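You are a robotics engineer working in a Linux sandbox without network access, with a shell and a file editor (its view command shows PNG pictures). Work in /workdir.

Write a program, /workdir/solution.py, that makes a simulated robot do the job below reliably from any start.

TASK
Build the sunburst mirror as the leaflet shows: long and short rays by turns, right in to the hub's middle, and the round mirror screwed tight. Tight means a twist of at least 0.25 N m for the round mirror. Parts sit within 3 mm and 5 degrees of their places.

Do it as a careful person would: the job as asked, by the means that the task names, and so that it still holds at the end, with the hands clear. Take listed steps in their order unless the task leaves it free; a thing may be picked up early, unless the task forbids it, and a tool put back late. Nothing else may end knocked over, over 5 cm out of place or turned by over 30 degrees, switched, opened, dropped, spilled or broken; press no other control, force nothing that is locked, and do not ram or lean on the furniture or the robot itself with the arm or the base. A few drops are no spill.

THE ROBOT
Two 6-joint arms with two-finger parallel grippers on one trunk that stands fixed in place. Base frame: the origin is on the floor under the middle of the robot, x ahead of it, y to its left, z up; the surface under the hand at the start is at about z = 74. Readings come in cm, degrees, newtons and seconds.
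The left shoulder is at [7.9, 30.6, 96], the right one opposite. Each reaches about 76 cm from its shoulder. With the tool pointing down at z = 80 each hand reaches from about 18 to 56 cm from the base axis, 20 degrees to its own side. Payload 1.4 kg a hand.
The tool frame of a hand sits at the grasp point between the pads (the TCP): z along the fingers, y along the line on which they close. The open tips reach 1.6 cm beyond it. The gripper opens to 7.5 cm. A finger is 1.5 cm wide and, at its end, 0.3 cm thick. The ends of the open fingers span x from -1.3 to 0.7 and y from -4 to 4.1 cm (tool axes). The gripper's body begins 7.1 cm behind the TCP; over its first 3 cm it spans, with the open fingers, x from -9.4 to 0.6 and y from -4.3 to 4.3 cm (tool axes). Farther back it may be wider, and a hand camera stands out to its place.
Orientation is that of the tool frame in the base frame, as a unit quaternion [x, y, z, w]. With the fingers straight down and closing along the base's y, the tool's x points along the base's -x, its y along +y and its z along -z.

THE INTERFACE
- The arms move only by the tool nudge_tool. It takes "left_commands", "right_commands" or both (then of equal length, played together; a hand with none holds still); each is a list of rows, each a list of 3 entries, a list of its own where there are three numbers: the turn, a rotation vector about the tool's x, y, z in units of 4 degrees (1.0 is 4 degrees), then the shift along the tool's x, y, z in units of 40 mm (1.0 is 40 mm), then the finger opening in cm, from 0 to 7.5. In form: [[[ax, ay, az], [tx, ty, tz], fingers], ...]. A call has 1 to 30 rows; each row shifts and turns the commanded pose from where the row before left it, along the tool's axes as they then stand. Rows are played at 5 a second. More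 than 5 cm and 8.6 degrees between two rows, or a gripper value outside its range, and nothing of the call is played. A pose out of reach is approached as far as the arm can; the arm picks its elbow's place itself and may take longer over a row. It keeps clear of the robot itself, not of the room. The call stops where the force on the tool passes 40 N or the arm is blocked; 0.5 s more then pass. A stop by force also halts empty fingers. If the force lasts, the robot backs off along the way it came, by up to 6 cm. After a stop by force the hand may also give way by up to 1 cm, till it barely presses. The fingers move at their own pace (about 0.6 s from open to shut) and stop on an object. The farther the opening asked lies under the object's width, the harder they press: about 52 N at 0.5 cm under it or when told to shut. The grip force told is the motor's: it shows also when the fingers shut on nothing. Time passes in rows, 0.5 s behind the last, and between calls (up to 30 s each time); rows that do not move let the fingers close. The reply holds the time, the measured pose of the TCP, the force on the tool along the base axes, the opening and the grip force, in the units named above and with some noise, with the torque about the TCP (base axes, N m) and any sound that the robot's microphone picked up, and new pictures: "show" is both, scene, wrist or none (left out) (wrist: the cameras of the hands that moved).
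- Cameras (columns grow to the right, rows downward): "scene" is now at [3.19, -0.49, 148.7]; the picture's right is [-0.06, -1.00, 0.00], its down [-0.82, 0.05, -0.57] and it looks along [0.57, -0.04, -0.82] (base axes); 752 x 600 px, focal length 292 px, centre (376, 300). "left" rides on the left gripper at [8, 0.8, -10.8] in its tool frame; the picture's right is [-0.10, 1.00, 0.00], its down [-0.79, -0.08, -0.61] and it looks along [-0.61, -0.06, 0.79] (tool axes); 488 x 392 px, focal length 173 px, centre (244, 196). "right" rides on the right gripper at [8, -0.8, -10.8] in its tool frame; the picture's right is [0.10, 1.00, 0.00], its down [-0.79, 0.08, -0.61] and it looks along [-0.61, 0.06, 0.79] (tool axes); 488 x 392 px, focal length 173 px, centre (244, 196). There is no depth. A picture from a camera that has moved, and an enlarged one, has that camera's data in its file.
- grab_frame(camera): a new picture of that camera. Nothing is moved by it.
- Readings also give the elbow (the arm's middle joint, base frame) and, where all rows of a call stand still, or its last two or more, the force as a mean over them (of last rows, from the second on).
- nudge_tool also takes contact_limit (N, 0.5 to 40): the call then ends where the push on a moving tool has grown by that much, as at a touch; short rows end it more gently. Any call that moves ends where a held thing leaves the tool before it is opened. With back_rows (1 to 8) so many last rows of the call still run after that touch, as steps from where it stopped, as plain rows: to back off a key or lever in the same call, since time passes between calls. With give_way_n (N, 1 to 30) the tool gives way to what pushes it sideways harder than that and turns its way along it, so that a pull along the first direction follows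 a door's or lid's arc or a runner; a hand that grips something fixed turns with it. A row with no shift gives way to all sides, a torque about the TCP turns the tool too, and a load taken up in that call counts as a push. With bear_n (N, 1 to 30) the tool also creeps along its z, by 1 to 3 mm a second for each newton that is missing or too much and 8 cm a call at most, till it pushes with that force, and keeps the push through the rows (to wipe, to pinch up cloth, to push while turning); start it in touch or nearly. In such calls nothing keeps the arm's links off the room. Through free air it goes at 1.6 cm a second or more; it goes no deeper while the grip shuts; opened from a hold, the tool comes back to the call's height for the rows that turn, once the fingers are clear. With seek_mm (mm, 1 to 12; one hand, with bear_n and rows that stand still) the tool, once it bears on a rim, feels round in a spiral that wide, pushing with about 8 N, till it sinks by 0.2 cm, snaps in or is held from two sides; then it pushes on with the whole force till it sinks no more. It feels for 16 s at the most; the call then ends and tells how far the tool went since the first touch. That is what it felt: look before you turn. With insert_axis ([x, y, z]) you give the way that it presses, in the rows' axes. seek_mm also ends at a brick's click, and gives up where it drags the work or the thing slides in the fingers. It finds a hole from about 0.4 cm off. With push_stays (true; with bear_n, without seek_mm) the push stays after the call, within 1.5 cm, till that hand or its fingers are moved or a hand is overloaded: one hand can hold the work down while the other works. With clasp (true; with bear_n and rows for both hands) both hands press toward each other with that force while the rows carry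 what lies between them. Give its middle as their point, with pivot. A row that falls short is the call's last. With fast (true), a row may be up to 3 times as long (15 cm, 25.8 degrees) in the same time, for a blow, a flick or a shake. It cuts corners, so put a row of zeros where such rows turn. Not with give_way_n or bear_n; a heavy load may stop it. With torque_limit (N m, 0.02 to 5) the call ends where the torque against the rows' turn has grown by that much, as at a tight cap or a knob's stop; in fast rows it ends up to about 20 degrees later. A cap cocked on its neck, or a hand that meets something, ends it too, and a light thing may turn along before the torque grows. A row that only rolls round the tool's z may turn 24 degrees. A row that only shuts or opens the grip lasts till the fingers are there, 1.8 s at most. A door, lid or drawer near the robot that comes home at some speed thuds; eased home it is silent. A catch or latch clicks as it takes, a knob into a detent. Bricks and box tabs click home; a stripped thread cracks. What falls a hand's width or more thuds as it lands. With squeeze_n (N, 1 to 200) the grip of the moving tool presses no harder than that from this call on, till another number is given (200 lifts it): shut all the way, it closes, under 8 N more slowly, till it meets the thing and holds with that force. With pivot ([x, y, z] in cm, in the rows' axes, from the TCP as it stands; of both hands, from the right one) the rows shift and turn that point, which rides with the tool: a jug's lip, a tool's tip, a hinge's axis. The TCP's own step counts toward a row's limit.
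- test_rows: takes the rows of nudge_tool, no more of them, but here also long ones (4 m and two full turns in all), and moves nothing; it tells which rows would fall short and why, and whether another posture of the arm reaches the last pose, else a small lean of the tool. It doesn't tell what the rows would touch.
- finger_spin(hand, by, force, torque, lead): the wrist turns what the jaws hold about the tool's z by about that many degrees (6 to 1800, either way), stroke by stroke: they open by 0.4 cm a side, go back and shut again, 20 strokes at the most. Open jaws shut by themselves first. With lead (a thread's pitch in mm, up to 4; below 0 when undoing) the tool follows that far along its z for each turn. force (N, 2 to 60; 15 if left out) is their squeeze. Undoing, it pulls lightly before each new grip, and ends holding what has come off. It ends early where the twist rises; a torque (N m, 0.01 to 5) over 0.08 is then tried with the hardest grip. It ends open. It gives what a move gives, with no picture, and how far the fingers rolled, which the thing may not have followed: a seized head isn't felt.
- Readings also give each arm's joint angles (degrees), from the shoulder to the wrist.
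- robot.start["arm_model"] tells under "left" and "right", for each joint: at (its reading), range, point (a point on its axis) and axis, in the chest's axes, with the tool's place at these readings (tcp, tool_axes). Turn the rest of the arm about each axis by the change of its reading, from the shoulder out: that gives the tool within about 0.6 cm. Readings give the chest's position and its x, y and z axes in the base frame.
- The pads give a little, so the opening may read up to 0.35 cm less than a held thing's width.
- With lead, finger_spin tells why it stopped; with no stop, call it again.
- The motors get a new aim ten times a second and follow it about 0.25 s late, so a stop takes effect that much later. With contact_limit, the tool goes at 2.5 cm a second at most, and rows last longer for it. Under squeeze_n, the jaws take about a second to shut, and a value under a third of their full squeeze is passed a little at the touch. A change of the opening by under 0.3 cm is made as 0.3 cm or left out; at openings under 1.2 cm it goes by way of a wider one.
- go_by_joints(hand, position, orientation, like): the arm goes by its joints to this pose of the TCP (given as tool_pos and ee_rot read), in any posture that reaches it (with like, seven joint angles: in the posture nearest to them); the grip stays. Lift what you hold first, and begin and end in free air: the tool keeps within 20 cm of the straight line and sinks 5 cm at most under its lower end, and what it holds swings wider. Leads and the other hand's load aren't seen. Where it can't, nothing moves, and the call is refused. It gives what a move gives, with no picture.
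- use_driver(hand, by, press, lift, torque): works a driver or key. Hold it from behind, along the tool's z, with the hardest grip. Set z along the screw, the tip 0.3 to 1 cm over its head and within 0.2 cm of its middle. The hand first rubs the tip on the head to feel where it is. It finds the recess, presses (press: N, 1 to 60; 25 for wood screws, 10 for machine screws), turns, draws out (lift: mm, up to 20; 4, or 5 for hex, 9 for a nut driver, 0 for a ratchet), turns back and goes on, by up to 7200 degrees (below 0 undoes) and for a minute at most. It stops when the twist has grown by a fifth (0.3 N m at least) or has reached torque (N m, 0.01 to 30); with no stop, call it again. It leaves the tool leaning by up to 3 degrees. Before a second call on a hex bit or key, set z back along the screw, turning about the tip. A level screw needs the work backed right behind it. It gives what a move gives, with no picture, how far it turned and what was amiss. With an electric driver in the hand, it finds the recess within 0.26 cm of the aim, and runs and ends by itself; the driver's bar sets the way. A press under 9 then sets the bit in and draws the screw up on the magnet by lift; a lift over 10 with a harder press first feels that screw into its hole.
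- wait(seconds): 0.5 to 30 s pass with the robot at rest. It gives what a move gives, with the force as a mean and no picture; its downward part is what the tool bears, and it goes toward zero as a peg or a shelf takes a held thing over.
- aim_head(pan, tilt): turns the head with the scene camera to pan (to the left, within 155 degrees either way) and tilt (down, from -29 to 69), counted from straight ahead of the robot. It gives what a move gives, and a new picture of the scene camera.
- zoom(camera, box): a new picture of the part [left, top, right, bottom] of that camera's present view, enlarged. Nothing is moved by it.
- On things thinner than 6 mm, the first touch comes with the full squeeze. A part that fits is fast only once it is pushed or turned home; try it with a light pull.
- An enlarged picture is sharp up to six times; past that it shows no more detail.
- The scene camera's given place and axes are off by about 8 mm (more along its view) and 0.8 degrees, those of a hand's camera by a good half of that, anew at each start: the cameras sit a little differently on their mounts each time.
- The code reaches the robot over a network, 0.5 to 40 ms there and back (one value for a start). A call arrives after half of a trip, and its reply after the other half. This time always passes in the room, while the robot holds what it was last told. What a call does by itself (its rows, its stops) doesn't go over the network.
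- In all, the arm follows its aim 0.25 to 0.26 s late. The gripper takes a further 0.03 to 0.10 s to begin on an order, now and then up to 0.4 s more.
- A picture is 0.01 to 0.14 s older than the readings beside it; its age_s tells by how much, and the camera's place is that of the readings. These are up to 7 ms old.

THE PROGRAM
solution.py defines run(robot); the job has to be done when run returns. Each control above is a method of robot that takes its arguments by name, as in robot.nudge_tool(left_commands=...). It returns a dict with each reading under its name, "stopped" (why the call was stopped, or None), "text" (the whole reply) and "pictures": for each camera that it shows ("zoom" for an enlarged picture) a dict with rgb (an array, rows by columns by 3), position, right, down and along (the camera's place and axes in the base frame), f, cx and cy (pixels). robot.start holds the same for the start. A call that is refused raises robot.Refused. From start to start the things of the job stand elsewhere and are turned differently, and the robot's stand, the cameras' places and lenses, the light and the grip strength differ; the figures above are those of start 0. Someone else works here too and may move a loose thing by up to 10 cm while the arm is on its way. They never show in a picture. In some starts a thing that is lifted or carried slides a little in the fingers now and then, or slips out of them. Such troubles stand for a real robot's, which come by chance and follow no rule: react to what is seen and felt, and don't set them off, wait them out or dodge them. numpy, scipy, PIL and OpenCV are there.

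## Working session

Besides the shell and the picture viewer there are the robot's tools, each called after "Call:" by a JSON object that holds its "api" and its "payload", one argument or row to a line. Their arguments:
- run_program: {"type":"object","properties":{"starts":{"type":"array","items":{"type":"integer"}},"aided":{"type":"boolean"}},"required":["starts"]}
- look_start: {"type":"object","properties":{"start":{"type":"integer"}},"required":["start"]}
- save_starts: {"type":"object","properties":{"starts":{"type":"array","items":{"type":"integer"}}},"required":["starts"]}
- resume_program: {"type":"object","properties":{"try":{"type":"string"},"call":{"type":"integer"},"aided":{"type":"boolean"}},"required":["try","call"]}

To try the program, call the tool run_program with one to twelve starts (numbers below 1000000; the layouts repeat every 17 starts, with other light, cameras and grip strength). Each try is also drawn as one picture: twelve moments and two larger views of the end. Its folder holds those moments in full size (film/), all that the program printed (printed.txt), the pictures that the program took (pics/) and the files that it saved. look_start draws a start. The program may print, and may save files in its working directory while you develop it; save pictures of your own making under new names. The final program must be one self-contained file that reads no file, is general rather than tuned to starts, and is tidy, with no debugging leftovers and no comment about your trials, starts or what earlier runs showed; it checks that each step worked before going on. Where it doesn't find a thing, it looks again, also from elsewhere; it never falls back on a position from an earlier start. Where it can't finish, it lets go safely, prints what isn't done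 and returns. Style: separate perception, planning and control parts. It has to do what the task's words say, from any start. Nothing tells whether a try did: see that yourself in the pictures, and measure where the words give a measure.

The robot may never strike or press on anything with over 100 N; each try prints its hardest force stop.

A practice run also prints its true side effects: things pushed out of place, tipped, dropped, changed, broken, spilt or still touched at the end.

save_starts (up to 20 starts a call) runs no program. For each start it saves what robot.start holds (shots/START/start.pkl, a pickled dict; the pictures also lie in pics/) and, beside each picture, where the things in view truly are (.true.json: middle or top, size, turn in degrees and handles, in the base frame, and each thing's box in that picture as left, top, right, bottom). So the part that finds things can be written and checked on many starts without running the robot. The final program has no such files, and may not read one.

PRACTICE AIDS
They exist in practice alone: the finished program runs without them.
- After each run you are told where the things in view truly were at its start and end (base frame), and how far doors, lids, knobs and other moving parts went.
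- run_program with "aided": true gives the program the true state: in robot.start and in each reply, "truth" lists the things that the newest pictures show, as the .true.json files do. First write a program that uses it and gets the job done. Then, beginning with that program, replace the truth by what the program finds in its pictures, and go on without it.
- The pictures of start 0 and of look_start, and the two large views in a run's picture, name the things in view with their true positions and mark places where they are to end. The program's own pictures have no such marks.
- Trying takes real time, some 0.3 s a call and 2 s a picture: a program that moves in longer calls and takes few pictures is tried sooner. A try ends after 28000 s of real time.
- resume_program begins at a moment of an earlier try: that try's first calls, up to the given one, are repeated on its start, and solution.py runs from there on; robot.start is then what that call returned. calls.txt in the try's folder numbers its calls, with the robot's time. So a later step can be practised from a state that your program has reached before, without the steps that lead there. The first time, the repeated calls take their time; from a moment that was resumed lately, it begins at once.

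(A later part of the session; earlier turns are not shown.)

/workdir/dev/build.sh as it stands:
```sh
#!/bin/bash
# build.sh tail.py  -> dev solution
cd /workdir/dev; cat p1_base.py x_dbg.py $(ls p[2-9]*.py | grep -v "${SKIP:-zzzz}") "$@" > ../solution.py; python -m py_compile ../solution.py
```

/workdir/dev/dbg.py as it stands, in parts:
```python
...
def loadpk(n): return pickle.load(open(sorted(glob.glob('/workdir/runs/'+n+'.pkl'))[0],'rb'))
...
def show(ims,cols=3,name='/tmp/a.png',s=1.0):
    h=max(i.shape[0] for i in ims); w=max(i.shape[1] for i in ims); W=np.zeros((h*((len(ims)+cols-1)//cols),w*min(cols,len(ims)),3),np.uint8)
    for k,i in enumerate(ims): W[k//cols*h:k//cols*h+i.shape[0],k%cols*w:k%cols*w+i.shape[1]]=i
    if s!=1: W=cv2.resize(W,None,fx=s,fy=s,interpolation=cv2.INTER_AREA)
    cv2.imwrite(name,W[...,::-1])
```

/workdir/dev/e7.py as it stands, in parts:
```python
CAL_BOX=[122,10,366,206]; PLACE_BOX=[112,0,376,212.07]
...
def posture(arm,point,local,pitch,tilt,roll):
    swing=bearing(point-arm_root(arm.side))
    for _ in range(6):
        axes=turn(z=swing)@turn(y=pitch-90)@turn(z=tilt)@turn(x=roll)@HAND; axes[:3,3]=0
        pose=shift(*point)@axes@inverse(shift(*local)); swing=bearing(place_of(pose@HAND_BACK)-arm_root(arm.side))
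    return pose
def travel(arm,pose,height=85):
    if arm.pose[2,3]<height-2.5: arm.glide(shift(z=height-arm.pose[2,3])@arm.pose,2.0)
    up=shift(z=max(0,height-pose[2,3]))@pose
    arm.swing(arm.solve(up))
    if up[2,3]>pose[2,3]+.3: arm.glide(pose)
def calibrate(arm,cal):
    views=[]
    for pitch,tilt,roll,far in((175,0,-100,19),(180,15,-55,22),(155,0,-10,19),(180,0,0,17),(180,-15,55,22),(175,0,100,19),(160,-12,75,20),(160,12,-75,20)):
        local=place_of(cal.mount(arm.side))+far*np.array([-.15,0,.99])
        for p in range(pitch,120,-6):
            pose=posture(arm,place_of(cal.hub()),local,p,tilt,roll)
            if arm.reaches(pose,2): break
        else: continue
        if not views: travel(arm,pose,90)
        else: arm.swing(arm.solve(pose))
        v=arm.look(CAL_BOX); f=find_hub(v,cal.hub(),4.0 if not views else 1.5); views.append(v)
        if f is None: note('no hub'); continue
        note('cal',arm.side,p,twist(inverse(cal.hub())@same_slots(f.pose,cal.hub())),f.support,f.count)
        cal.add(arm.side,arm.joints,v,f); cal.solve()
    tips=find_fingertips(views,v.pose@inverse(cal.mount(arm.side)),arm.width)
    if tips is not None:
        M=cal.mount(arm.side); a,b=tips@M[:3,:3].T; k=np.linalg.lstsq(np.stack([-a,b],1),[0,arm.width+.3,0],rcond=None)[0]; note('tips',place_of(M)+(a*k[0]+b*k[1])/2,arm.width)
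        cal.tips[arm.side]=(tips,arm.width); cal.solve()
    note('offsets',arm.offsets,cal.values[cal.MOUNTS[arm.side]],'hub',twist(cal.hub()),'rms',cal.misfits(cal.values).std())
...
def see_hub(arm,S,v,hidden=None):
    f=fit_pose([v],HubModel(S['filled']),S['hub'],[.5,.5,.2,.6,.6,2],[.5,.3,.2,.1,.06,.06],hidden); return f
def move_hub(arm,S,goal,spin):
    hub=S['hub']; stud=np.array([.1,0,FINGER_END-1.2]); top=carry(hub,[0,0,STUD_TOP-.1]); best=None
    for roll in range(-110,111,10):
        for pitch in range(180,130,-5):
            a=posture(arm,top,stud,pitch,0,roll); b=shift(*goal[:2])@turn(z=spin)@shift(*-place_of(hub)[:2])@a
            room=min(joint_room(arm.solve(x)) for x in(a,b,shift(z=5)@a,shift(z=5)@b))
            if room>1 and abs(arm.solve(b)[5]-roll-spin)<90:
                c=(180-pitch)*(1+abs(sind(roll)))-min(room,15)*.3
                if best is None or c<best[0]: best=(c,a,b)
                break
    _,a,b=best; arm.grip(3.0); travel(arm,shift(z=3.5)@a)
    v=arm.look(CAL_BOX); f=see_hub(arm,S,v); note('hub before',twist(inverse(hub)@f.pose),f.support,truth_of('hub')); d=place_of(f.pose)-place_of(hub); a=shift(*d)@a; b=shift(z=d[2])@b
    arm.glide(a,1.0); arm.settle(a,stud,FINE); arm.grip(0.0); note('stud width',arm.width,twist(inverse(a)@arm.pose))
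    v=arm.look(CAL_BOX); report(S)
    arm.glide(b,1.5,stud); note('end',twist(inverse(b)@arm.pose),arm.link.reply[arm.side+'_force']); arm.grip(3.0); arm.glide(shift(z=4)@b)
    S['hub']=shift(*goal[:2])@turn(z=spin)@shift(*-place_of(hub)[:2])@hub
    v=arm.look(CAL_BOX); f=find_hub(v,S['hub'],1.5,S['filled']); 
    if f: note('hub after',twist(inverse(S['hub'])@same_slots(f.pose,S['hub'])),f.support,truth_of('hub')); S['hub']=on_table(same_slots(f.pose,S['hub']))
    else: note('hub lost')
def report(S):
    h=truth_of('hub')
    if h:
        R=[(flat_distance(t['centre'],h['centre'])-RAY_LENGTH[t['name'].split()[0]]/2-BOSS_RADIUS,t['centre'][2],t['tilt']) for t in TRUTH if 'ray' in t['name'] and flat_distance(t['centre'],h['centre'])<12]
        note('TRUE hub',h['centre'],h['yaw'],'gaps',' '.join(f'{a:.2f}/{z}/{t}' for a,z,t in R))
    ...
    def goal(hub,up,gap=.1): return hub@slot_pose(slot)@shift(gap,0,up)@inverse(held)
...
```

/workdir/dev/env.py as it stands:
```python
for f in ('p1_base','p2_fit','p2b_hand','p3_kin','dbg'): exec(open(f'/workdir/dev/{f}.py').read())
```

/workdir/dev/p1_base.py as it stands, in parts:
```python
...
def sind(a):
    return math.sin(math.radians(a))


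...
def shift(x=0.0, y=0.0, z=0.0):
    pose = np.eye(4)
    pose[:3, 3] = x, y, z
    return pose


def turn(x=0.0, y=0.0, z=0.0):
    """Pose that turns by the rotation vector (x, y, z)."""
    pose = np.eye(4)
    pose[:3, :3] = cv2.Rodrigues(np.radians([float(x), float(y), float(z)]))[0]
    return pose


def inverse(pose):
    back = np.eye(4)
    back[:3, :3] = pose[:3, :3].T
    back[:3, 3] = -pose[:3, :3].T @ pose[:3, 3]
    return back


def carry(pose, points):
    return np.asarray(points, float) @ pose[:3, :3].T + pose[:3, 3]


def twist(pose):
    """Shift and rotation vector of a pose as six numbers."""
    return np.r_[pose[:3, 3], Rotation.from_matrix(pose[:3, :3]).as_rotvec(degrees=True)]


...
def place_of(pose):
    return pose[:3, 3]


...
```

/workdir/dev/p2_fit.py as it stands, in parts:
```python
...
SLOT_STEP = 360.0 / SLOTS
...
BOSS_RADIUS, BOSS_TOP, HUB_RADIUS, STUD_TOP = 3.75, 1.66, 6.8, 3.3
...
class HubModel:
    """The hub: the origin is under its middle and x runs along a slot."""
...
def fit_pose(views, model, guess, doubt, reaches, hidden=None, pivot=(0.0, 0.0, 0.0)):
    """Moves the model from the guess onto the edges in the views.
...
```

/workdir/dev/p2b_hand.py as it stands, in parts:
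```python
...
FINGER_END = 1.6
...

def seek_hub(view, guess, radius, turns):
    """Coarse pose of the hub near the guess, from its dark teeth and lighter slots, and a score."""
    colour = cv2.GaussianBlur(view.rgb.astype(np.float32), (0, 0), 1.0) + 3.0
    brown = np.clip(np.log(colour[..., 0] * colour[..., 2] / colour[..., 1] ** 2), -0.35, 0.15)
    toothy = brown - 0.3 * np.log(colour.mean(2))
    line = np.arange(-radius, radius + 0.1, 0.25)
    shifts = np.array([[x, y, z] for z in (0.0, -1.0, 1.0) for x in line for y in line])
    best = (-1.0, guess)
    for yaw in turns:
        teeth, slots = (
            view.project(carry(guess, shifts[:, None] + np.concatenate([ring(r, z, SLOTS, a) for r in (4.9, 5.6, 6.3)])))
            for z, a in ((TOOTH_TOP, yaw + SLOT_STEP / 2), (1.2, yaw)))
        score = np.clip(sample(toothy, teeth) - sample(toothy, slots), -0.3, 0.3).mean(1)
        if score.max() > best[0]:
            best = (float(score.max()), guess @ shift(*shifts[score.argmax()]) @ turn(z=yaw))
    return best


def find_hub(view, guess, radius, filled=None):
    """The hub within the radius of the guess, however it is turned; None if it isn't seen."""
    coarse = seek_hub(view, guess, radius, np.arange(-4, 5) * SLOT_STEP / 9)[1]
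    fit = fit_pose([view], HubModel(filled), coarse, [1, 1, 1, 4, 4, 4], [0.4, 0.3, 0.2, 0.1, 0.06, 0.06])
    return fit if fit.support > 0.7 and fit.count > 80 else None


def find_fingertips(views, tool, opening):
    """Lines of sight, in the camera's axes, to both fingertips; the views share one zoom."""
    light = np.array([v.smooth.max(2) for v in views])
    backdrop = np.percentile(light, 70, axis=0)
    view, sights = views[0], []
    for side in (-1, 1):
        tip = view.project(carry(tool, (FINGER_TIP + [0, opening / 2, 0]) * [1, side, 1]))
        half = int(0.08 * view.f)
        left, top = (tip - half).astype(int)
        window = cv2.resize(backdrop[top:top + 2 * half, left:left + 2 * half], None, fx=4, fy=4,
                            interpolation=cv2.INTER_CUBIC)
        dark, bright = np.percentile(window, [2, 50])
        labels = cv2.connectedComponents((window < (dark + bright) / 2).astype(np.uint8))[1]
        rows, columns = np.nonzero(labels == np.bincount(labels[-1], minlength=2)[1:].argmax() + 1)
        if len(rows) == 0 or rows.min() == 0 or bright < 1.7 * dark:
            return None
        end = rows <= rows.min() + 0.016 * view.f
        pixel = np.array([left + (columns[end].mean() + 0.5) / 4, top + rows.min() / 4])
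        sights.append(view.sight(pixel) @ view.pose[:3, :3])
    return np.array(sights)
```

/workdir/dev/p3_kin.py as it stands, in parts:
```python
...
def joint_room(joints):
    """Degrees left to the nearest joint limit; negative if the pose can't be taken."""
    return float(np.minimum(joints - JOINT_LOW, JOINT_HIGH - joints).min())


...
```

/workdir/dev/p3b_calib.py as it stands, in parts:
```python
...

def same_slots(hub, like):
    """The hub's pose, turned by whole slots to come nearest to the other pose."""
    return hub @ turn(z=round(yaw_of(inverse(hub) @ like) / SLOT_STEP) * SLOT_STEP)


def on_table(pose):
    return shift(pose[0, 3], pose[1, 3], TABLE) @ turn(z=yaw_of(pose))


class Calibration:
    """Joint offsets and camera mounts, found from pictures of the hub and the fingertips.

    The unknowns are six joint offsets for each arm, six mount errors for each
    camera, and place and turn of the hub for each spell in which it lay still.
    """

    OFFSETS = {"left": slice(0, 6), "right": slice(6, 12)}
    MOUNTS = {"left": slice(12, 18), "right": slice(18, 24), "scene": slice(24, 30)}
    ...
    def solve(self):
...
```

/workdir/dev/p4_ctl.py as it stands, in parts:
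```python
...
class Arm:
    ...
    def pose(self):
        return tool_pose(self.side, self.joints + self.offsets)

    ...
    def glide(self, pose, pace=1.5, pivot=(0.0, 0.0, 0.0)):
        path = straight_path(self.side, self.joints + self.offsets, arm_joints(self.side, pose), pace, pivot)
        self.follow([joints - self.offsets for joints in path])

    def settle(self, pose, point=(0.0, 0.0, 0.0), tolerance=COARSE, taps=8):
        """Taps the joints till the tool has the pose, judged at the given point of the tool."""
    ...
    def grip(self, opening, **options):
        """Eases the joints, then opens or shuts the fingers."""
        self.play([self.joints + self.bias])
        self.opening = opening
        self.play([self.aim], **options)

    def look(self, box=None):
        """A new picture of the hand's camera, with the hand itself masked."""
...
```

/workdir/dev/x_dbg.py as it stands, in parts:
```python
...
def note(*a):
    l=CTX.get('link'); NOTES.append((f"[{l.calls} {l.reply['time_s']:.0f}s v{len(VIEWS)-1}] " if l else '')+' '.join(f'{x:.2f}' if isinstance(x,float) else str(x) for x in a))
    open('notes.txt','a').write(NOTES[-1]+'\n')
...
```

Call:
{"api": "run_program", "payload": {
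  "starts": [0],
  "aided": true
}}

```text
start 0: the program crashed; ended at 193 s after 145 calls; force stops 0; side effects: none; picture: runs/012_start0/film.png
truly, at the start (base frame, cm): slotted hub middle [42.0, -12.9, 75.6], turned 119.0 degrees; long ray middle [28.3, 27.4, 76.0], turned 77.0 degrees; short ray middle [23.0, -28.4, 75.0], turned 88.0 degrees; long ray middle [32.6, 26.4, 76.0], turned 77.0 degrees; short ray middle [31.6, -31.4, 76.0], turned -90.0 degrees; long ray middle [36.8, 25.4, 76.0], turned 77.0 degrees; short ray middle [36.0, -31.4, 76.0], turned -90.0 degrees; long ray middle [41.0, 24.4, 76.0], turned 77.0 degrees; short ray middle [40.3, -31.4, 76.0], turned -90.0 degrees; long ray middle [45.3, 23.5, 76.0], turned 77.0 degrees; short ray middle [44.7, -31.4, 76.0], turned -90.0 degrees; long ray middle [49.5, 22.5, 76.0], turned 77.0 degrees; short ray middle [49.0, -31.4, 76.0], turned -90.0 degrees; long ray middle [53.7, 21.5, 76.0], turned 77.0 degrees; short ray middle [53.4, -31.4, 76.0], turned -90.0 degrees; pearl rimmed plate middle [28.7, -45.8, 75.5], turned 2.0 degrees
truly, at the end (base frame, cm): slotted hub middle [40.6, -6.5, 75.6], turned 120.0 degrees; long ray middle [32.2, -10.3, 75.7], turned -138.0 degrees; short ray middle [23.0, -28.4, 75.0], turned 88.0 degrees; long ray middle [45.2, 4.5, 75.4], turned 66.0 degrees; short ray middle [31.6, -31.4, 76.0], turned -90.0 degrees; long ray middle [36.8, 25.4, 76.0], turned 77.0 degrees; short ray middle [36.0, -31.4, 76.0], turned -90.0 degrees; long ray middle [41.0, 24.4, 76.0], turned 77.0 degrees; short ray middle [40.3, -31.4, 76.0], turned -90.0 degrees; long ray middle [45.3, 23.5, 76.0], turned 77.0 degrees; short ray middle [44.7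, -31.4, 76.0], turned -90.0 degrees; long ray middle [49.5, 22.5, 76.0], turned 77.0 degrees; short ray middle [49.0, -31.4, 76.0], turned -90.0 degrees; long ray middle [53.7, 21.5, 76.0], turned 77.0 degrees; short ray middle [53.4, -31.4, 76.0], turned -90.0 degrees; pearl rimmed plate middle [28.7, -45.8, 75.5], turned 2.0 degrees
Traceback (most recent call last):
  File "solution.py", line 950, in run
    report(S); move_hub(arm,S,place_of(S['hub']),110); arm.look(); report(S)
               ~~~~~~~~^^^^^^^^^^^^^^^^^^^^^^^^^^^^^^
  File "solution.py", line 886, in move_hub
    _,a,b=best; arm.grip(3.0); travel(arm,shift(z=3.5)@a)
    ^^^^^
TypeError: cannot unpack non-iterable NoneType object
```

```bash
cd /workdir/dev; tail -n +20 ../runs/012_start0/notes.txt | cut -c1-200; cat > v.py <<'EOF'
import sys
exec(open('/workdir/dev/env.py').read())
show([rv_(sys.argv[1],int(n)).rgb for n in sys.argv[3:]],3 if len(sys.argv)<10 else 4,s=float(sys.argv[2]))
EOF
python v.py 012_start0 1 16 17 19 20 22 26
```

```text
[46 85s v16] hub before [ 0.03 -0.04 -0.07  0.64 -0.14  0.16] 0.89 {'name': 'slotted hub', 'centre': [42.0, -12.9, 75.6], 'size': [13.6, 13.6, 3.3], 'yaw': 119.0, 'tilt': 0, 'foot_top_z': [74.0, 77.3]
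[57 96s v16] stud width 0.78 [ 0.07 -0.06 -0.32 -0.14 -0.46 -0.06]
[58 96s v17] TRUE hub [42.2, -13.0, 75.7] 119.00 gaps 
[59 99s v17] end [ 1.46 -1.37 -1.06  2.68  3.13 -0.38] [1.5, -3.5, 2.4]
[63 102s v18] hub lost
[63 102s v18] checkpoint hub
[69 111s v19] ray [-0.29  0.21 -0.62  0.14  0.29 -0.26] 0.97 99 [0.02 0.01 0.1  0.69 0.69 0.08] [28.3, 27.4, 76.0]
[78 120s v19] width 1.09 [-0.    0.05  0.04  0.03  0.06  0.18]
[83 132s v20]   held [-5.03 -0.09 -1.12  0.07 -0.01 -0.28] 1.00 hub [ 0.27  0.13 -0.03  0.01 -0.06 -0.66] 0.05 8 err [-0.1   0.36  1.72  0.32 -0.29  0.56]
[90 139s v21]   held [-5.03 -0.08 -1.07  0.1   0.43 -0.23] 1.00 hub [ 0.1   0.12 -0.18  0.01 -0.19 -0.16] 0.08 12 err [-0.03 -0.17  0.17  0.18  0.44 -0.38]
[94 141s v22]   held [-5.04 -0.08 -1.01  0.11  0.88 -0.12] 1.00 hub [ 0.14 -0.11 -0.21  0.03 -0.21 -0.71] 0.07 9 err [0.25 0.04 0.18 0.62 0.47 0.5 ]
[96 142s v23]   held [-5.04 -0.08 -0.97  0.17  1.22 -0.13] 1.00 hub [ 0.06 -0.1  -0.15  0.04 -0.23 -0.96] 0.07 10 err [-0.07 -0.06  0.03  0.4   0.92  0.03]
[98 143s v24]   held [-5.04 -0.08 -0.98  0.21  1.17 -0.13] 1.00 hub [ 0.09 -0.06 -0.28  0.03 -0.27 -1.09] 0.07 9 err [-0.01  0.02  0.09  0.44  0.53 -0.06]
[102 147s v25] TRUE hub [40.6, -6.5, 75.6] 120.00 gaps -0.63/75.7/7
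[109 160s v26] ray [-0.26  0.27 -0.67  0.1   0.32 -0.44] 0.96 98 [0.02 0.01 0.1  0.71 0.7  0.08] [32.6, 26.4, 76.0]
[114 165s v26] width 1.09 [-0.1   0.01 -0.    0.28 -0.06 -0.15]
[118 172s v27]   held [-5.07 -0.09 -1.31 -0.3  -0.65  0.05] 0.94 hub [ 0.04 -0.   -0.05  0.02  0.03 -1.19] 0.07 10 err [-0.05  0.02  1.6  -0.44 -0.63  1.04]
[125 179s v28]   held [-5.09 -0.08 -1.21 -0.25 -0.75 -0.11] 1.00 hub [ 0.03 -0.14 -0.03 -0.03  0.01 -1.48] 0.07 10 err [-0.11  0.13 -0.01  0.29 -0.17  0.13]
[128 181s v29]   held [-5.11 -0.06 -1.16 -0.24 -0.84 -0.32] 1.00 hub [-0.19 -0.36 -0.07 -0.02 -0.02 -0.82] 0.05 7 err [-0.04  0.3   0.07  0.01 -0.42 -0.74]
[131 183s v30]   held [-5.11 -0.07 -1.17 -0.28 -1.04 -0.32] 1.00 hub [-0.22 -0.55 -0.17 -0.02 -0.04 -1.07] 0.10 14 err [-0.14  0.18  0.15 -0.35 -0.74  0.37]
[136 186s v31]   held [-5.11 -0.06 -1.18 -0.27 -1.15 -0.42] 1.00 hub [-0.26 -0.52 -0.25 -0.05  0.04 -1.05] 0.09 12 err [ 0.08  0.01  0.07 -0.64 -0.83  0.03]
[139 188s v32]   held [-5.11 -0.06 -1.16 -0.36 -1.15 -0.42] 1.00 hub [-0.29 -0.51 -0.27 -0.06  0.06 -1.09] 0.07 10 err [-0.01 -0.02  0.07 -0.75 -0.51  0.06]
[141 190s v33] lowered [ 0.05 -0.24 -0.4   0.61  0.1   0.15]
[141 190s v33] TRUE hub [40.6, -6.5, 75.6] 120.00 gaps -0.63/75.7/7
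[145 193s v34] TRUE hub [40.6, -6.5, 75.6] 120.00 gaps -0.63/75.7/7 2.07/75.4/49
[145 193s v34] TRUE hub [40.6, -6.5, 75.6] 120.00 gaps -0.63/75.7/7 2.07/75.4/49
```

View /tmp/a.png

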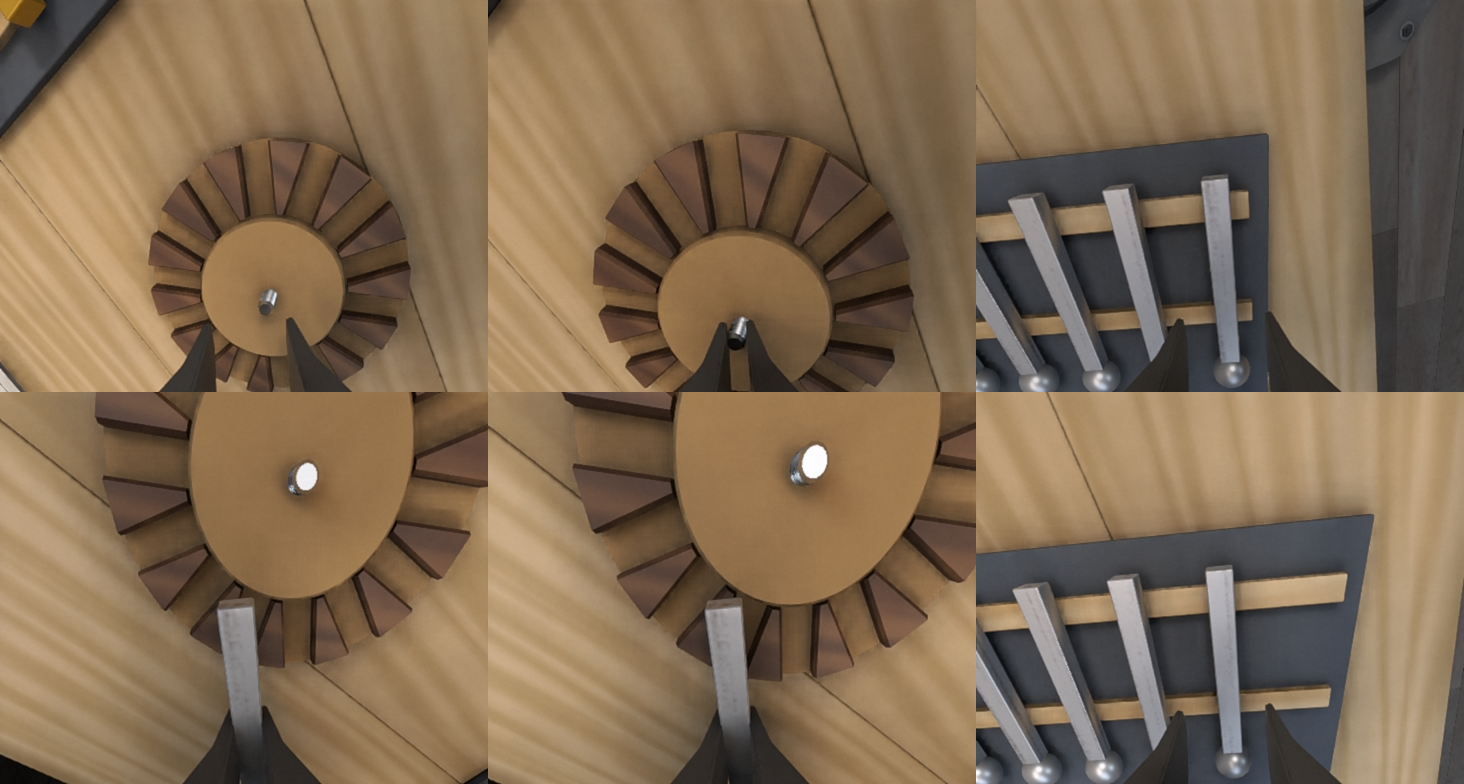

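```bash
cd /workdir/dev; cat > t11.py <<'EOF'
exec(open('env.py').read())
import sys
L=loadpk(sys.argv[1]+'/log')
for l in L[int(sys.argv[2]):int(sys.argv[3])]:
    if l['tag']=='follow': print('F q',l['q'].round(0),'d',l['goal']-l['q0'],'err',l['q']-l['goal'],'bias',l['bias'])
    if l['tag']=='tap': print('  T',l['steps'],l['q']-l['q0'],l['lead'])
    if l['tag']=='settle': print('  S',l['n'],l['err'])
EOF
python t11.py 012_start0 20 62; cat > t12.py <<'EOF'
exec(open('env.py').read())
V=[rv_('012_start0',n) for n in range(8)]; print(find_fingertips(V,V[0].rec['tool'],7.5))
b=np.percentile([v.smooth.max(2) for v in V],70,axis=0); show([np.dstack([b]*3).astype(np.uint8),rv_('012_start0',4).rgb,rv_('012_start0',12).rgb])
EOF
python t12.py
```

```text
F q [-48.  51.  63.  45.  14. -73.] d [   6.5     2.05   -5.52    2.59   23.91 -150.01] err [ 0.   -0.38 -0.26  0.06  0.1   0.12] bias [ 0.03 -0.22 -0.28 -0.   -0.    0.02]
F q [ -46.   62.   41.   67.    2. -108.] d [  1.23  11.17 -22.52  21.83 -12.01 -35.08] err [ 0.01 -0.68  0.45 -0.34 -0.05 -0.13] bias [ 0.03 -0.14 -0.23 -0.02 -0.02 -0.01]
F q [ -47.   63.   48.   59.    2. -108.] d [-0.01  1.75  6.38 -7.57  0.05  0.13] err [-0.09 -0.68  0.34 -0.16  0.05  0.34] bias [ 0.02 -0.01 -0.32  0.05 -0.01  0.02]
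F q [ -46.   66.   50.   54.    2. -108.] d [ 0.14  3.05  3.26 -5.81 -0.06 -0.29] err [-0.01  0.17 -0.79  0.61  0.    0.01] bias [ 0.02  0.13 -0.38  0.08 -0.01  0.02]
  T [ 0.    0.    0.28 -0.07  0.   -0.07] [-0.02 -0.   -0.09  0.01  0.02  0.  ] [ 0.    0.    1.65 -0.82  0.   -0.8 ]
  T [ 0.    0.    0.31  0.    0.09 -0.06] [-0.05 -0.04  0.27 -0.02  0.22 -0.24] [ 0.    0.    2.16  0.    0.91 -0.9 ]
  T [0.   0.   0.   0.12 0.   0.14] [-0.04  0.03 -0.05  0.17 -0.03  0.02] [0.   0.   0.   0.96 0.   1.02]
  T [0.   0.   0.   0.   0.19 0.08] [ 0.02 -0.   -0.01 -0.    0.1   0.03] [0.   0.   0.   0.   0.97 1.04]
  T [0.  0.  0.  0.  0.  0.1] [ 0.01 -0.    0.   -0.02 -0.01  0.05] [0.   0.   0.   0.   0.   1.19]
  T [0.   0.   0.   0.   0.   0.13] [ 0.04  0.02 -0.02 -0.   -0.04  0.14] [0.   0.   0.   0.   0.   1.38]
  T [ 0.    0.    0.    0.   -0.07  0.09] [-0.11  0.03 -0.1   0.18  0.    0.1 ] [ 0.    0.    0.    0.   -0.82  1.23]
  T [ 0.    0.    0.    0.    0.24 -0.34] [-0.05  0.02 -0.14  0.14  0.37 -0.29] [ 0.    0.    0.    0.    1.31 -1.43]
  S 7 [ 0.01  0.   -0.15 -0.12 -0.67  0.03]
F q [ -41.   46.   87.   34.   -1. -103.] d [  6.04 -19.06  37.91 -19.09  -1.43   6.  ] err [-0.5  -0.72 -0.78 -1.91 -2.24 -0.99] bias [ 0.02  0.09 -0.15 -0.07 -0.08  0.08]
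F q [ -41.   43.   85.   43.    1. -102.] d [ 0.52 -3.56 -1.67  8.69  2.53  0.98] err [0.01 0.56 0.1  0.28 0.2  0.21] bias [0.12 0.23 0.01 0.13 0.12 0.28]
F q [ -41.   40.   81.   50.    1. -102.] d [ 0.   -3.52 -3.93  7.45 -0.    0.  ] err [ 0.05  0.64  0.26  0.01 -0.04  0.03] bias [ 0.12  0.12 -0.01  0.08  0.08  0.28]
F q [  1.  -1. 135.  46.   2. -73.] d [ 41.18 -41.05  54.14  -5.17   0.89  28.46] err [ 0.03 -0.33 -0.16  0.34  0.4   0.29] bias [ 0.12 -0.   -0.07  0.07  0.08  0.28]
F q [  0.   6. 140.  35.   2. -74.] d [ -0.03   6.62   4.7  -11.16  -0.4   -0.29] err [-0.19  0.28 -0.08  0.5   0.23 -0.29] bias [ 0.12  0.06 -0.03  0.01  0.08  0.22]
F q [  0.  16. 144.  21.   2. -73.] d [ -0.21   9.42   3.94 -13.86  -0.47   0.16] err [0.04 0.35 0.18 0.2  0.06 0.36] bias [ 0.12  0.   -0.02 -0.09  0.08  0.22]
  T [ 0.   -0.47  0.   -0.41 -0.1  -0.37] [ 0.01 -1.57 -0.03 -0.35  0.04 -0.41] [ 0.   -3.14  0.   -1.73 -0.94 -1.73]
  T [ 0.    0.7   0.    0.   -0.14  0.1 ] [ 0.28  1.35  0.02  0.1  -0.17  0.1 ] [ 0.    3.66  0.    0.   -1.37  0.89]
  T [-0.27 -0.23  0.   -0.17  0.    0.  ] [-0.06 -0.94  0.03 -0.08 -0.02  0.01] [-1.   -2.22  0.   -1.2   0.    0.  ]
  T [-0.19  0.64  0.   -0.09  0.    0.  ] [ 0.02  1.32 -0.04 -0.12  0.01 -0.03] [-1.11  3.13  0.   -1.13  0.    0.  ]
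  T [-0.22 -0.57  0.    0.    0.    0.03] [-0.26 -1.47 -0.    0.02  0.05  0.15] [-1.46 -2.57  0.    0.    0.    0.69]
  T [ 0.    0.7   0.    0.    0.   -0.07] [ 0.02  1.   -0.02 -0.03 -0.01  0.01] [ 0.    2.86  0.    0.    0.   -0.74]
  S 6 [-0.    0.03  0.05  0.09  0.02  0.14]
F q [  0.  -2. 136.  46.   2. -73.] d [  0.   -16.4   -8.08  24.48   0.     0.  ] err [-0.1  -0.44 -0.3   0.33  0.04  0.  ] bias [ 0.04 -0.06 -0.05 -0.16  0.04  0.18]
F q [-62.  57.  49.  74.   2.  80.] d [-61.86  58.73 -87.18  28.66   0.27 152.77] err [-0.01 -0.32  0.33 -0.14  0.29  0.1 ] bias [ 0.04  0.02  0.   -0.23  0.04  0.18]
F q [-62.  60.  56.  63.   2.  79.] d [  0.01   3.23   7.68 -10.78  -0.29  -0.1 ] err [ 0.12  0.07 -0.33  0.02 -0.23 -0.06] bias [ 0.05  0.09 -0.06 -0.2   0.04  0.16]
F q [-62.  61.  59.  60.   2.  80.] d [-0.3   0.66  2.87 -3.15  0.21  0.26] err [ 0.03  0.11 -0.12 -0.15  0.15  0.32] bias [ 0.05  0.07  0.01 -0.2   0.04  0.16]
  T [ 0.    0.    0.    0.19 -0.19 -0.35] [ 0.13  0.01  0.01  0.16 -0.1  -0.39] [ 0.    0.    0.    1.16 -1.25 -1.66]
  T [-0.16  0.    0.    0.    0.   -0.04] [ 0.02  0.02 -0.05  0.05 -0.02  0.01] [-0.76  0.    0.    0.    0.   -0.63]
  T [-0.17  0.    0.    0.    0.    0.  ] [-0.03 -0.    0.    0.01 -0.02  0.1 ] [-1.02  0.    0.    0.    0.    0.  ]
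  T [-0.14  0.    0.    0.    0.   -0.08] [ 0.01  0.01 -0.03  0.05  0.    0.01] [-1.15  0.    0.    0.    0.   -0.85]
  T [-0.15  0.    0.    0.    0.   -0.06] [-0.16 -0.02  0.03 -0.1   0.03 -0.12] [-1.36  0.    0.    0.    0.   -0.94]
  S 5 [-0.01  0.03  0.03 -0.02  0.03 -0.06]
  T [ 0.15  0.    0.   -0.44 -0.37  0.  ] [ 0.16  0.01 -0.01 -0.39 -0.63  0.01] [ 0.73  0.    0.   -1.81 -1.83  0.  ]
  T [ 0.    0.    0.   -0.08  0.22 -0.08] [-0.06  0.02 -0.08  0.09  0.31  0.03] [ 0.    0.    0.   -0.95  1.35 -0.83]
  T [ 0.    0.    0.   -0.1   0.08 -0.15] [ 0.03 -0.02  0.06 -0.2  -0.02 -0.14] [ 0.    0.    0.   -1.26  0.7  -1.26]
  S 3 [-0.02  0.01 -0.1  -0.59  0.    0.16]
  T [0.25 0.   0.3  0.   0.   0.7 ] [ 0.27 -0.06  0.46 -0.07  0.03  0.99] [0.95 0.   1.7  0.   0.   2.72]
  S 1 [ 0.03 -0.   -0.04 -0.31  0.57  0.22]
[[-0.27 -0.13  0.95]
 [ 0.25 -0.09  0.96]]
```

View /tmp/a.png

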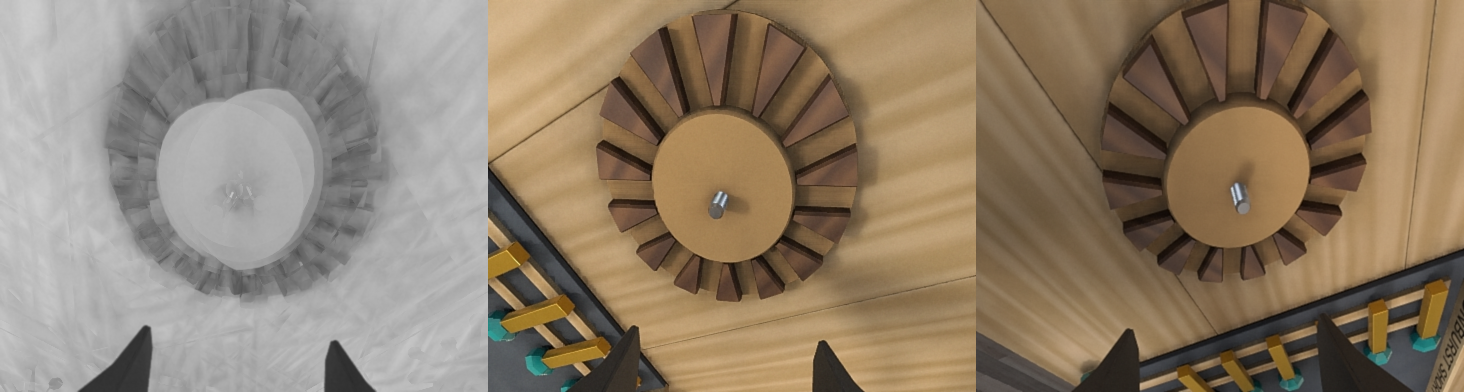

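```bash
cd /workdir/dev; cat > t12.py <<'EOF'
exec(open('env.py').read())
import time
hub=shift(42.3,-12.93,74)@turn(z=119.17)
for n in(4,12,14,10,11):
    v=rv_('012_start0',n); t=time.time(); sc,c=seek_hub(v,hub,1.5,np.arange(-4,5)*SLOT_STEP/9); t=time.time()-t
    f=fit_pose([v],HubModel(),c,[1,1,1,4,4,4],[0.4,0.3,0.2,0.1,0.06,0.06]); g=fit_pose([v],HubModel(),hub,[1,1,1,4,4,4],[0.4,0.3,0.2,0.1,0.06,0.06])
    print(n,round(t,2),round(sc,2),twist(inverse(hub)@c),twist(inverse(hub)@f.pose),round(f.support,2),twist(inverse(hub)@g.pose),round(g.support,2))
EOF
python t12.py
```

```text
4 0.02 0.27 [ 0.  -0.5 -1.   0.   0.   0. ] [-0.33 -0.57 -1.36 -4.6   1.67  1.47] 0.3 [-0.02 -0.06  0.03  0.17  0.06 -0.06] 0.94
12 0.02 0.26 [-0.25 -0.25 -1.    0.    0.    0.  ] [-0.24 -0.44  0.08  0.17  0.14  0.03] 0.87 [-0.24 -0.44  0.08  0.16  0.14  0.03] 0.87
14 0.02 0.26 [-0.25 -0.25 -1.    0.    0.   -2.86] [-0.19 -0.36 -0.48 -4.56  2.67 -1.02] 0.3 [-0.21 -0.22 -0.02  0.32  0.31  0.25] 0.88
10 0.02 0.25 [-0.25 -1.5  -1.    0.    0.    0.  ] [-0.19 -1.43 -0.74 -6.85 -4.    1.46] 0.32 [ 0.21  0.03  0.19  0.5  -0.94 -0.83] 0.14
11 0.02 0.23 [-1.   -1.25 -1.    0.    0.    0.  ] [-0.38 -1.1  -0.02 -1.78 -1.88  2.25] 0.32 [-0.13 -0.11 -0.32  1.3   0.62 -1.  ] 0.14
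```

```bash
cd /workdir/dev; python - <<'EOF'
s=open('p2b_hand.py').read()
s=s.replace("[[x, y, z] for z in (0.0, -1.0, 1.0) for x in line for y in line]","[[x, y, 0.0] for x in line for y in line]")
a=s.index("    coarse = seek_hub("); b=s.index("def find_fingertips")
s=s[:a]+'''    for height in (0.0, 0.8, -0.8, 1.6, -1.6):
        coarse = seek_hub(view, shift(z=height) @ guess, radius, np.arange(-4, 5) * SLOT_STEP / 9)[1]
        fit = fit_pose([view], HubModel(filled), coarse, [1, 1, 1, 2, 2, 4], [0.5, 0.4, 0.3, 0.3, 0.2, 0.2, 0.1, 0.06, 0.06])
        if fit.support > 0.7 and fit.count > 50:
            fit.pose = same_slots(fit.pose, guess)
            return fit
    return None


'''+s[b:]
c=open('p3b_calib.py').read(); a=c.index("def same_slots"); b=c.index("class Calibration"); s=s.replace("def seek_hub",c[a:b]+"def seek_hub"); open('p3b_calib.py','w').write(c[:a]+c[b:])
open('p2b_hand.py','w').write(s)
e=open('e7.py').read()
e=e.replace("find_fingertips(views,v.pose@inverse","find_fingertips(views,views[0].pose@inverse")
a=e.index("def move_hub"); b=e.index("def report")
e=e[:a]+'''def move_hub(arm,S,goal,want):
    hub=S['hub']; stud=np.array([.1,0,FINGER_END-1.0]); top=carry(hub,[0,0,STUD_TOP]); best=None
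    for spin in {want,want*.7,want*.4}:
      for roll in range(-110,111,10):
        for pitch in range(180,130,-5):
            a=posture(arm,top,stud,pitch,0,roll); B=[shift(*goal[:2])@turn(z=spin*k)@shift(*-place_of(hub)[:2])@a for k in(.5,1)]; b=B[1]
            room=min(joint_room(arm.solve(x)) for x in(a,*B,shift(z=5)@a,shift(z=5)@b))
            if room>1 and abs(arm.solve(b)[5]-roll+spin)<90:
                c=(180-pitch)*(1+abs(sind(roll)))-min(room,15)*.3-abs(spin)
                if best is None or c<best[0]: best=(c,a,b,spin,pitch,roll)
                break
    _,a,b,spin=best[:4]; note('turn',best[3:]); arm.grip(3.0); travel(arm,shift(z=3.5)@a)
    v=arm.look(CAL_BOX); f=see_hub(arm,S,v); note('hub before',twist(inverse(hub)@f.pose),f.support); d=place_of(f.pose)-place_of(hub); a=shift(*d)@a; b=shift(z=d[2])@b
    arm.glide(a,1.0); arm.settle(a,stud); note('settled',place_of(arm.pose)-place_of(a)); arm.grip(0.0); note('stud width',arm.width,place_of(arm.pose)-place_of(a))
    v=arm.look(CAL_BOX); report(S); held=inverse(a)@f.pose
    arm.glide(b,1.5,stud); note('end',place_of(arm.pose)-place_of(b),twist(inverse(b)@arm.pose)[3:]); arm.grip(3.0); S['hub']=on_table(arm.pose@held); arm.glide(shift(z=4)@arm.pose)
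    v=arm.look(CAL_BOX); f=find_hub(v,S['hub'],1.5,S['filled']); 
    if f: note('hub after',twist(inverse(S['hub'])@f.pose),f.support); S['hub']=on_table(f.pose)
    else: note('hub lost')
'''+e[b:]
open('e7.py','w').write(e)
EOF
cat > t12.py <<'EOF'
exec(open('env.py').read())
hub=shift(42.3,-12.93,74)@turn(z=119.17)
print([ (lambda f:f and round(f.support,2))(find_hub(rv_('012_start0',n),hub,2.5)) for n in range(18)])
EOF
python t12.py; ./build.sh e7.py
```

```text
[0.96, 0.92, 0.93, 0.96, 0.94, 0.97, 0.94, 0.94, 0.96, 0.9, 0.88, 0.85, 0.87, 0.97, 0.88, 0.9, 0.89, 0.87]
```

Call:
{"api": "run_program", "payload": {
  "starts": [0],
  "aided": true
}}

```text
start 0: the program crashed; ended at 589 s after 486 calls; force stops 0; side effects: none; picture: runs/013_start0/film.png
truly, at the start (base frame, cm): slotted hub middle [42.0, -12.9, 75.6], turned 119.0 degrees; long ray middle [28.3, 27.4, 76.0], turned 77.0 degrees; short ray middle [23.0, -28.4, 75.0], turned 88.0 degrees; long ray middle [32.6, 26.4, 76.0], turned 77.0 degrees; short ray middle [31.6, -31.4, 76.0], turned -90.0 degrees; long ray middle [36.8, 25.4, 76.0], turned 77.0 degrees; short ray middle [36.0, -31.4, 76.0], turned -90.0 degrees; long ray middle [41.0, 24.4, 76.0], turned 77.0 degrees; short ray middle [40.3, -31.4, 76.0], turned -90.0 degrees; long ray middle [45.3, 23.5, 76.0], turned 77.0 degrees; short ray middle [44.7, -31.4, 76.0], turned -90.0 degrees; long ray middle [49.5, 22.5, 76.0], turned 77.0 degrees; short ray middle [49.0, -31.4, 76.0], turned -90.0 degrees; long ray middle [53.7, 21.5, 76.0], turned 77.0 degrees; short ray middle [53.4, -31.4, 76.0], turned -90.0 degrees; pearl rimmed plate middle [28.7, -45.8, 75.5], turned 2.0 degrees
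truly, at the end (base frame, cm): slotted hub middle [37.5, -7.2, 75.6], turned 79.0 degrees; long ray middle [33.6, 10.3, 74.9], turned 66.0 degrees; short ray middle [23.0, -28.4, 75.0], turned 88.0 degrees; long ray middle [36.5, -18.9, 74.9], turned -157.0 degrees; short ray middle [31.6, -31.4, 76.0], turned -90.0 degrees; long ray middle [35.9, 9.2, 74.9], turned 64.0 degrees; short ray middle [36.0, -31.4, 76.0], turned -90.0 degrees; long ray middle [35.6, -15.5, 74.9], turned -164.0 degrees; short ray middle [40.3, -31.4, 76.0], turned -90.0 degrees; long ray middle [50.1, -1.0, 74.9], turned -5.0 degrees; short ray middle [44.7, -31.4, 76.0], turned -90.0 degrees; long ray middle [39.7, 7.9, 75.0], turned 82.0 degrees; short ray middle [49.0, -31.4, 76.0], turned -90.0 degrees; long ray middle [55.4, 22.5, 76.0], turned 71.0 degrees; short ray middle [53.4, -31.4, 76.0], turned -90.0 degrees; pearl rimmed plate middle [28.7, -45.8, 75.5], turned 2.0 degrees
Traceback (most recent call last):
  File "solution.py", line 954, in run
    report(S); move_hub(arm,S,place_of(S['hub']),110); arm.look(); report(S)
               ~~~~~~~~^^^^^^^^^^^^^^^^^^^^^^^^^^^^^^
  File "solution.py", line 895, in move_hub
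    arm.glide(b,1.5,stud); note('end',place_of(arm.pose)-place_of(b),twist(inverse(b)@arm.pose)[3:]); arm.grip(3.0); S['hub']=on_table(arm.pose@held); arm.glide(shift(z=4)@arm.pose)
                                                                                                      ~~~~~~~~^^^^^
  File "solution.py", line 825, in grip
    self.play([self.joints + self.bias])
    ~~~~~~~~~^^^^^^^^^^^^^^^^^^^^^^^^^^^
  File "solution.py", line 775, in play
    reply = self.link.call("nudge_tool", **{self.side + "_commands": [row for row, _ in part]}, **options)
  File "solution.py", line 693, in call
    reply = getattr(self.robot, name)(**arguments)
Refused: row 1 steps farther than a row can; nothing moved
```

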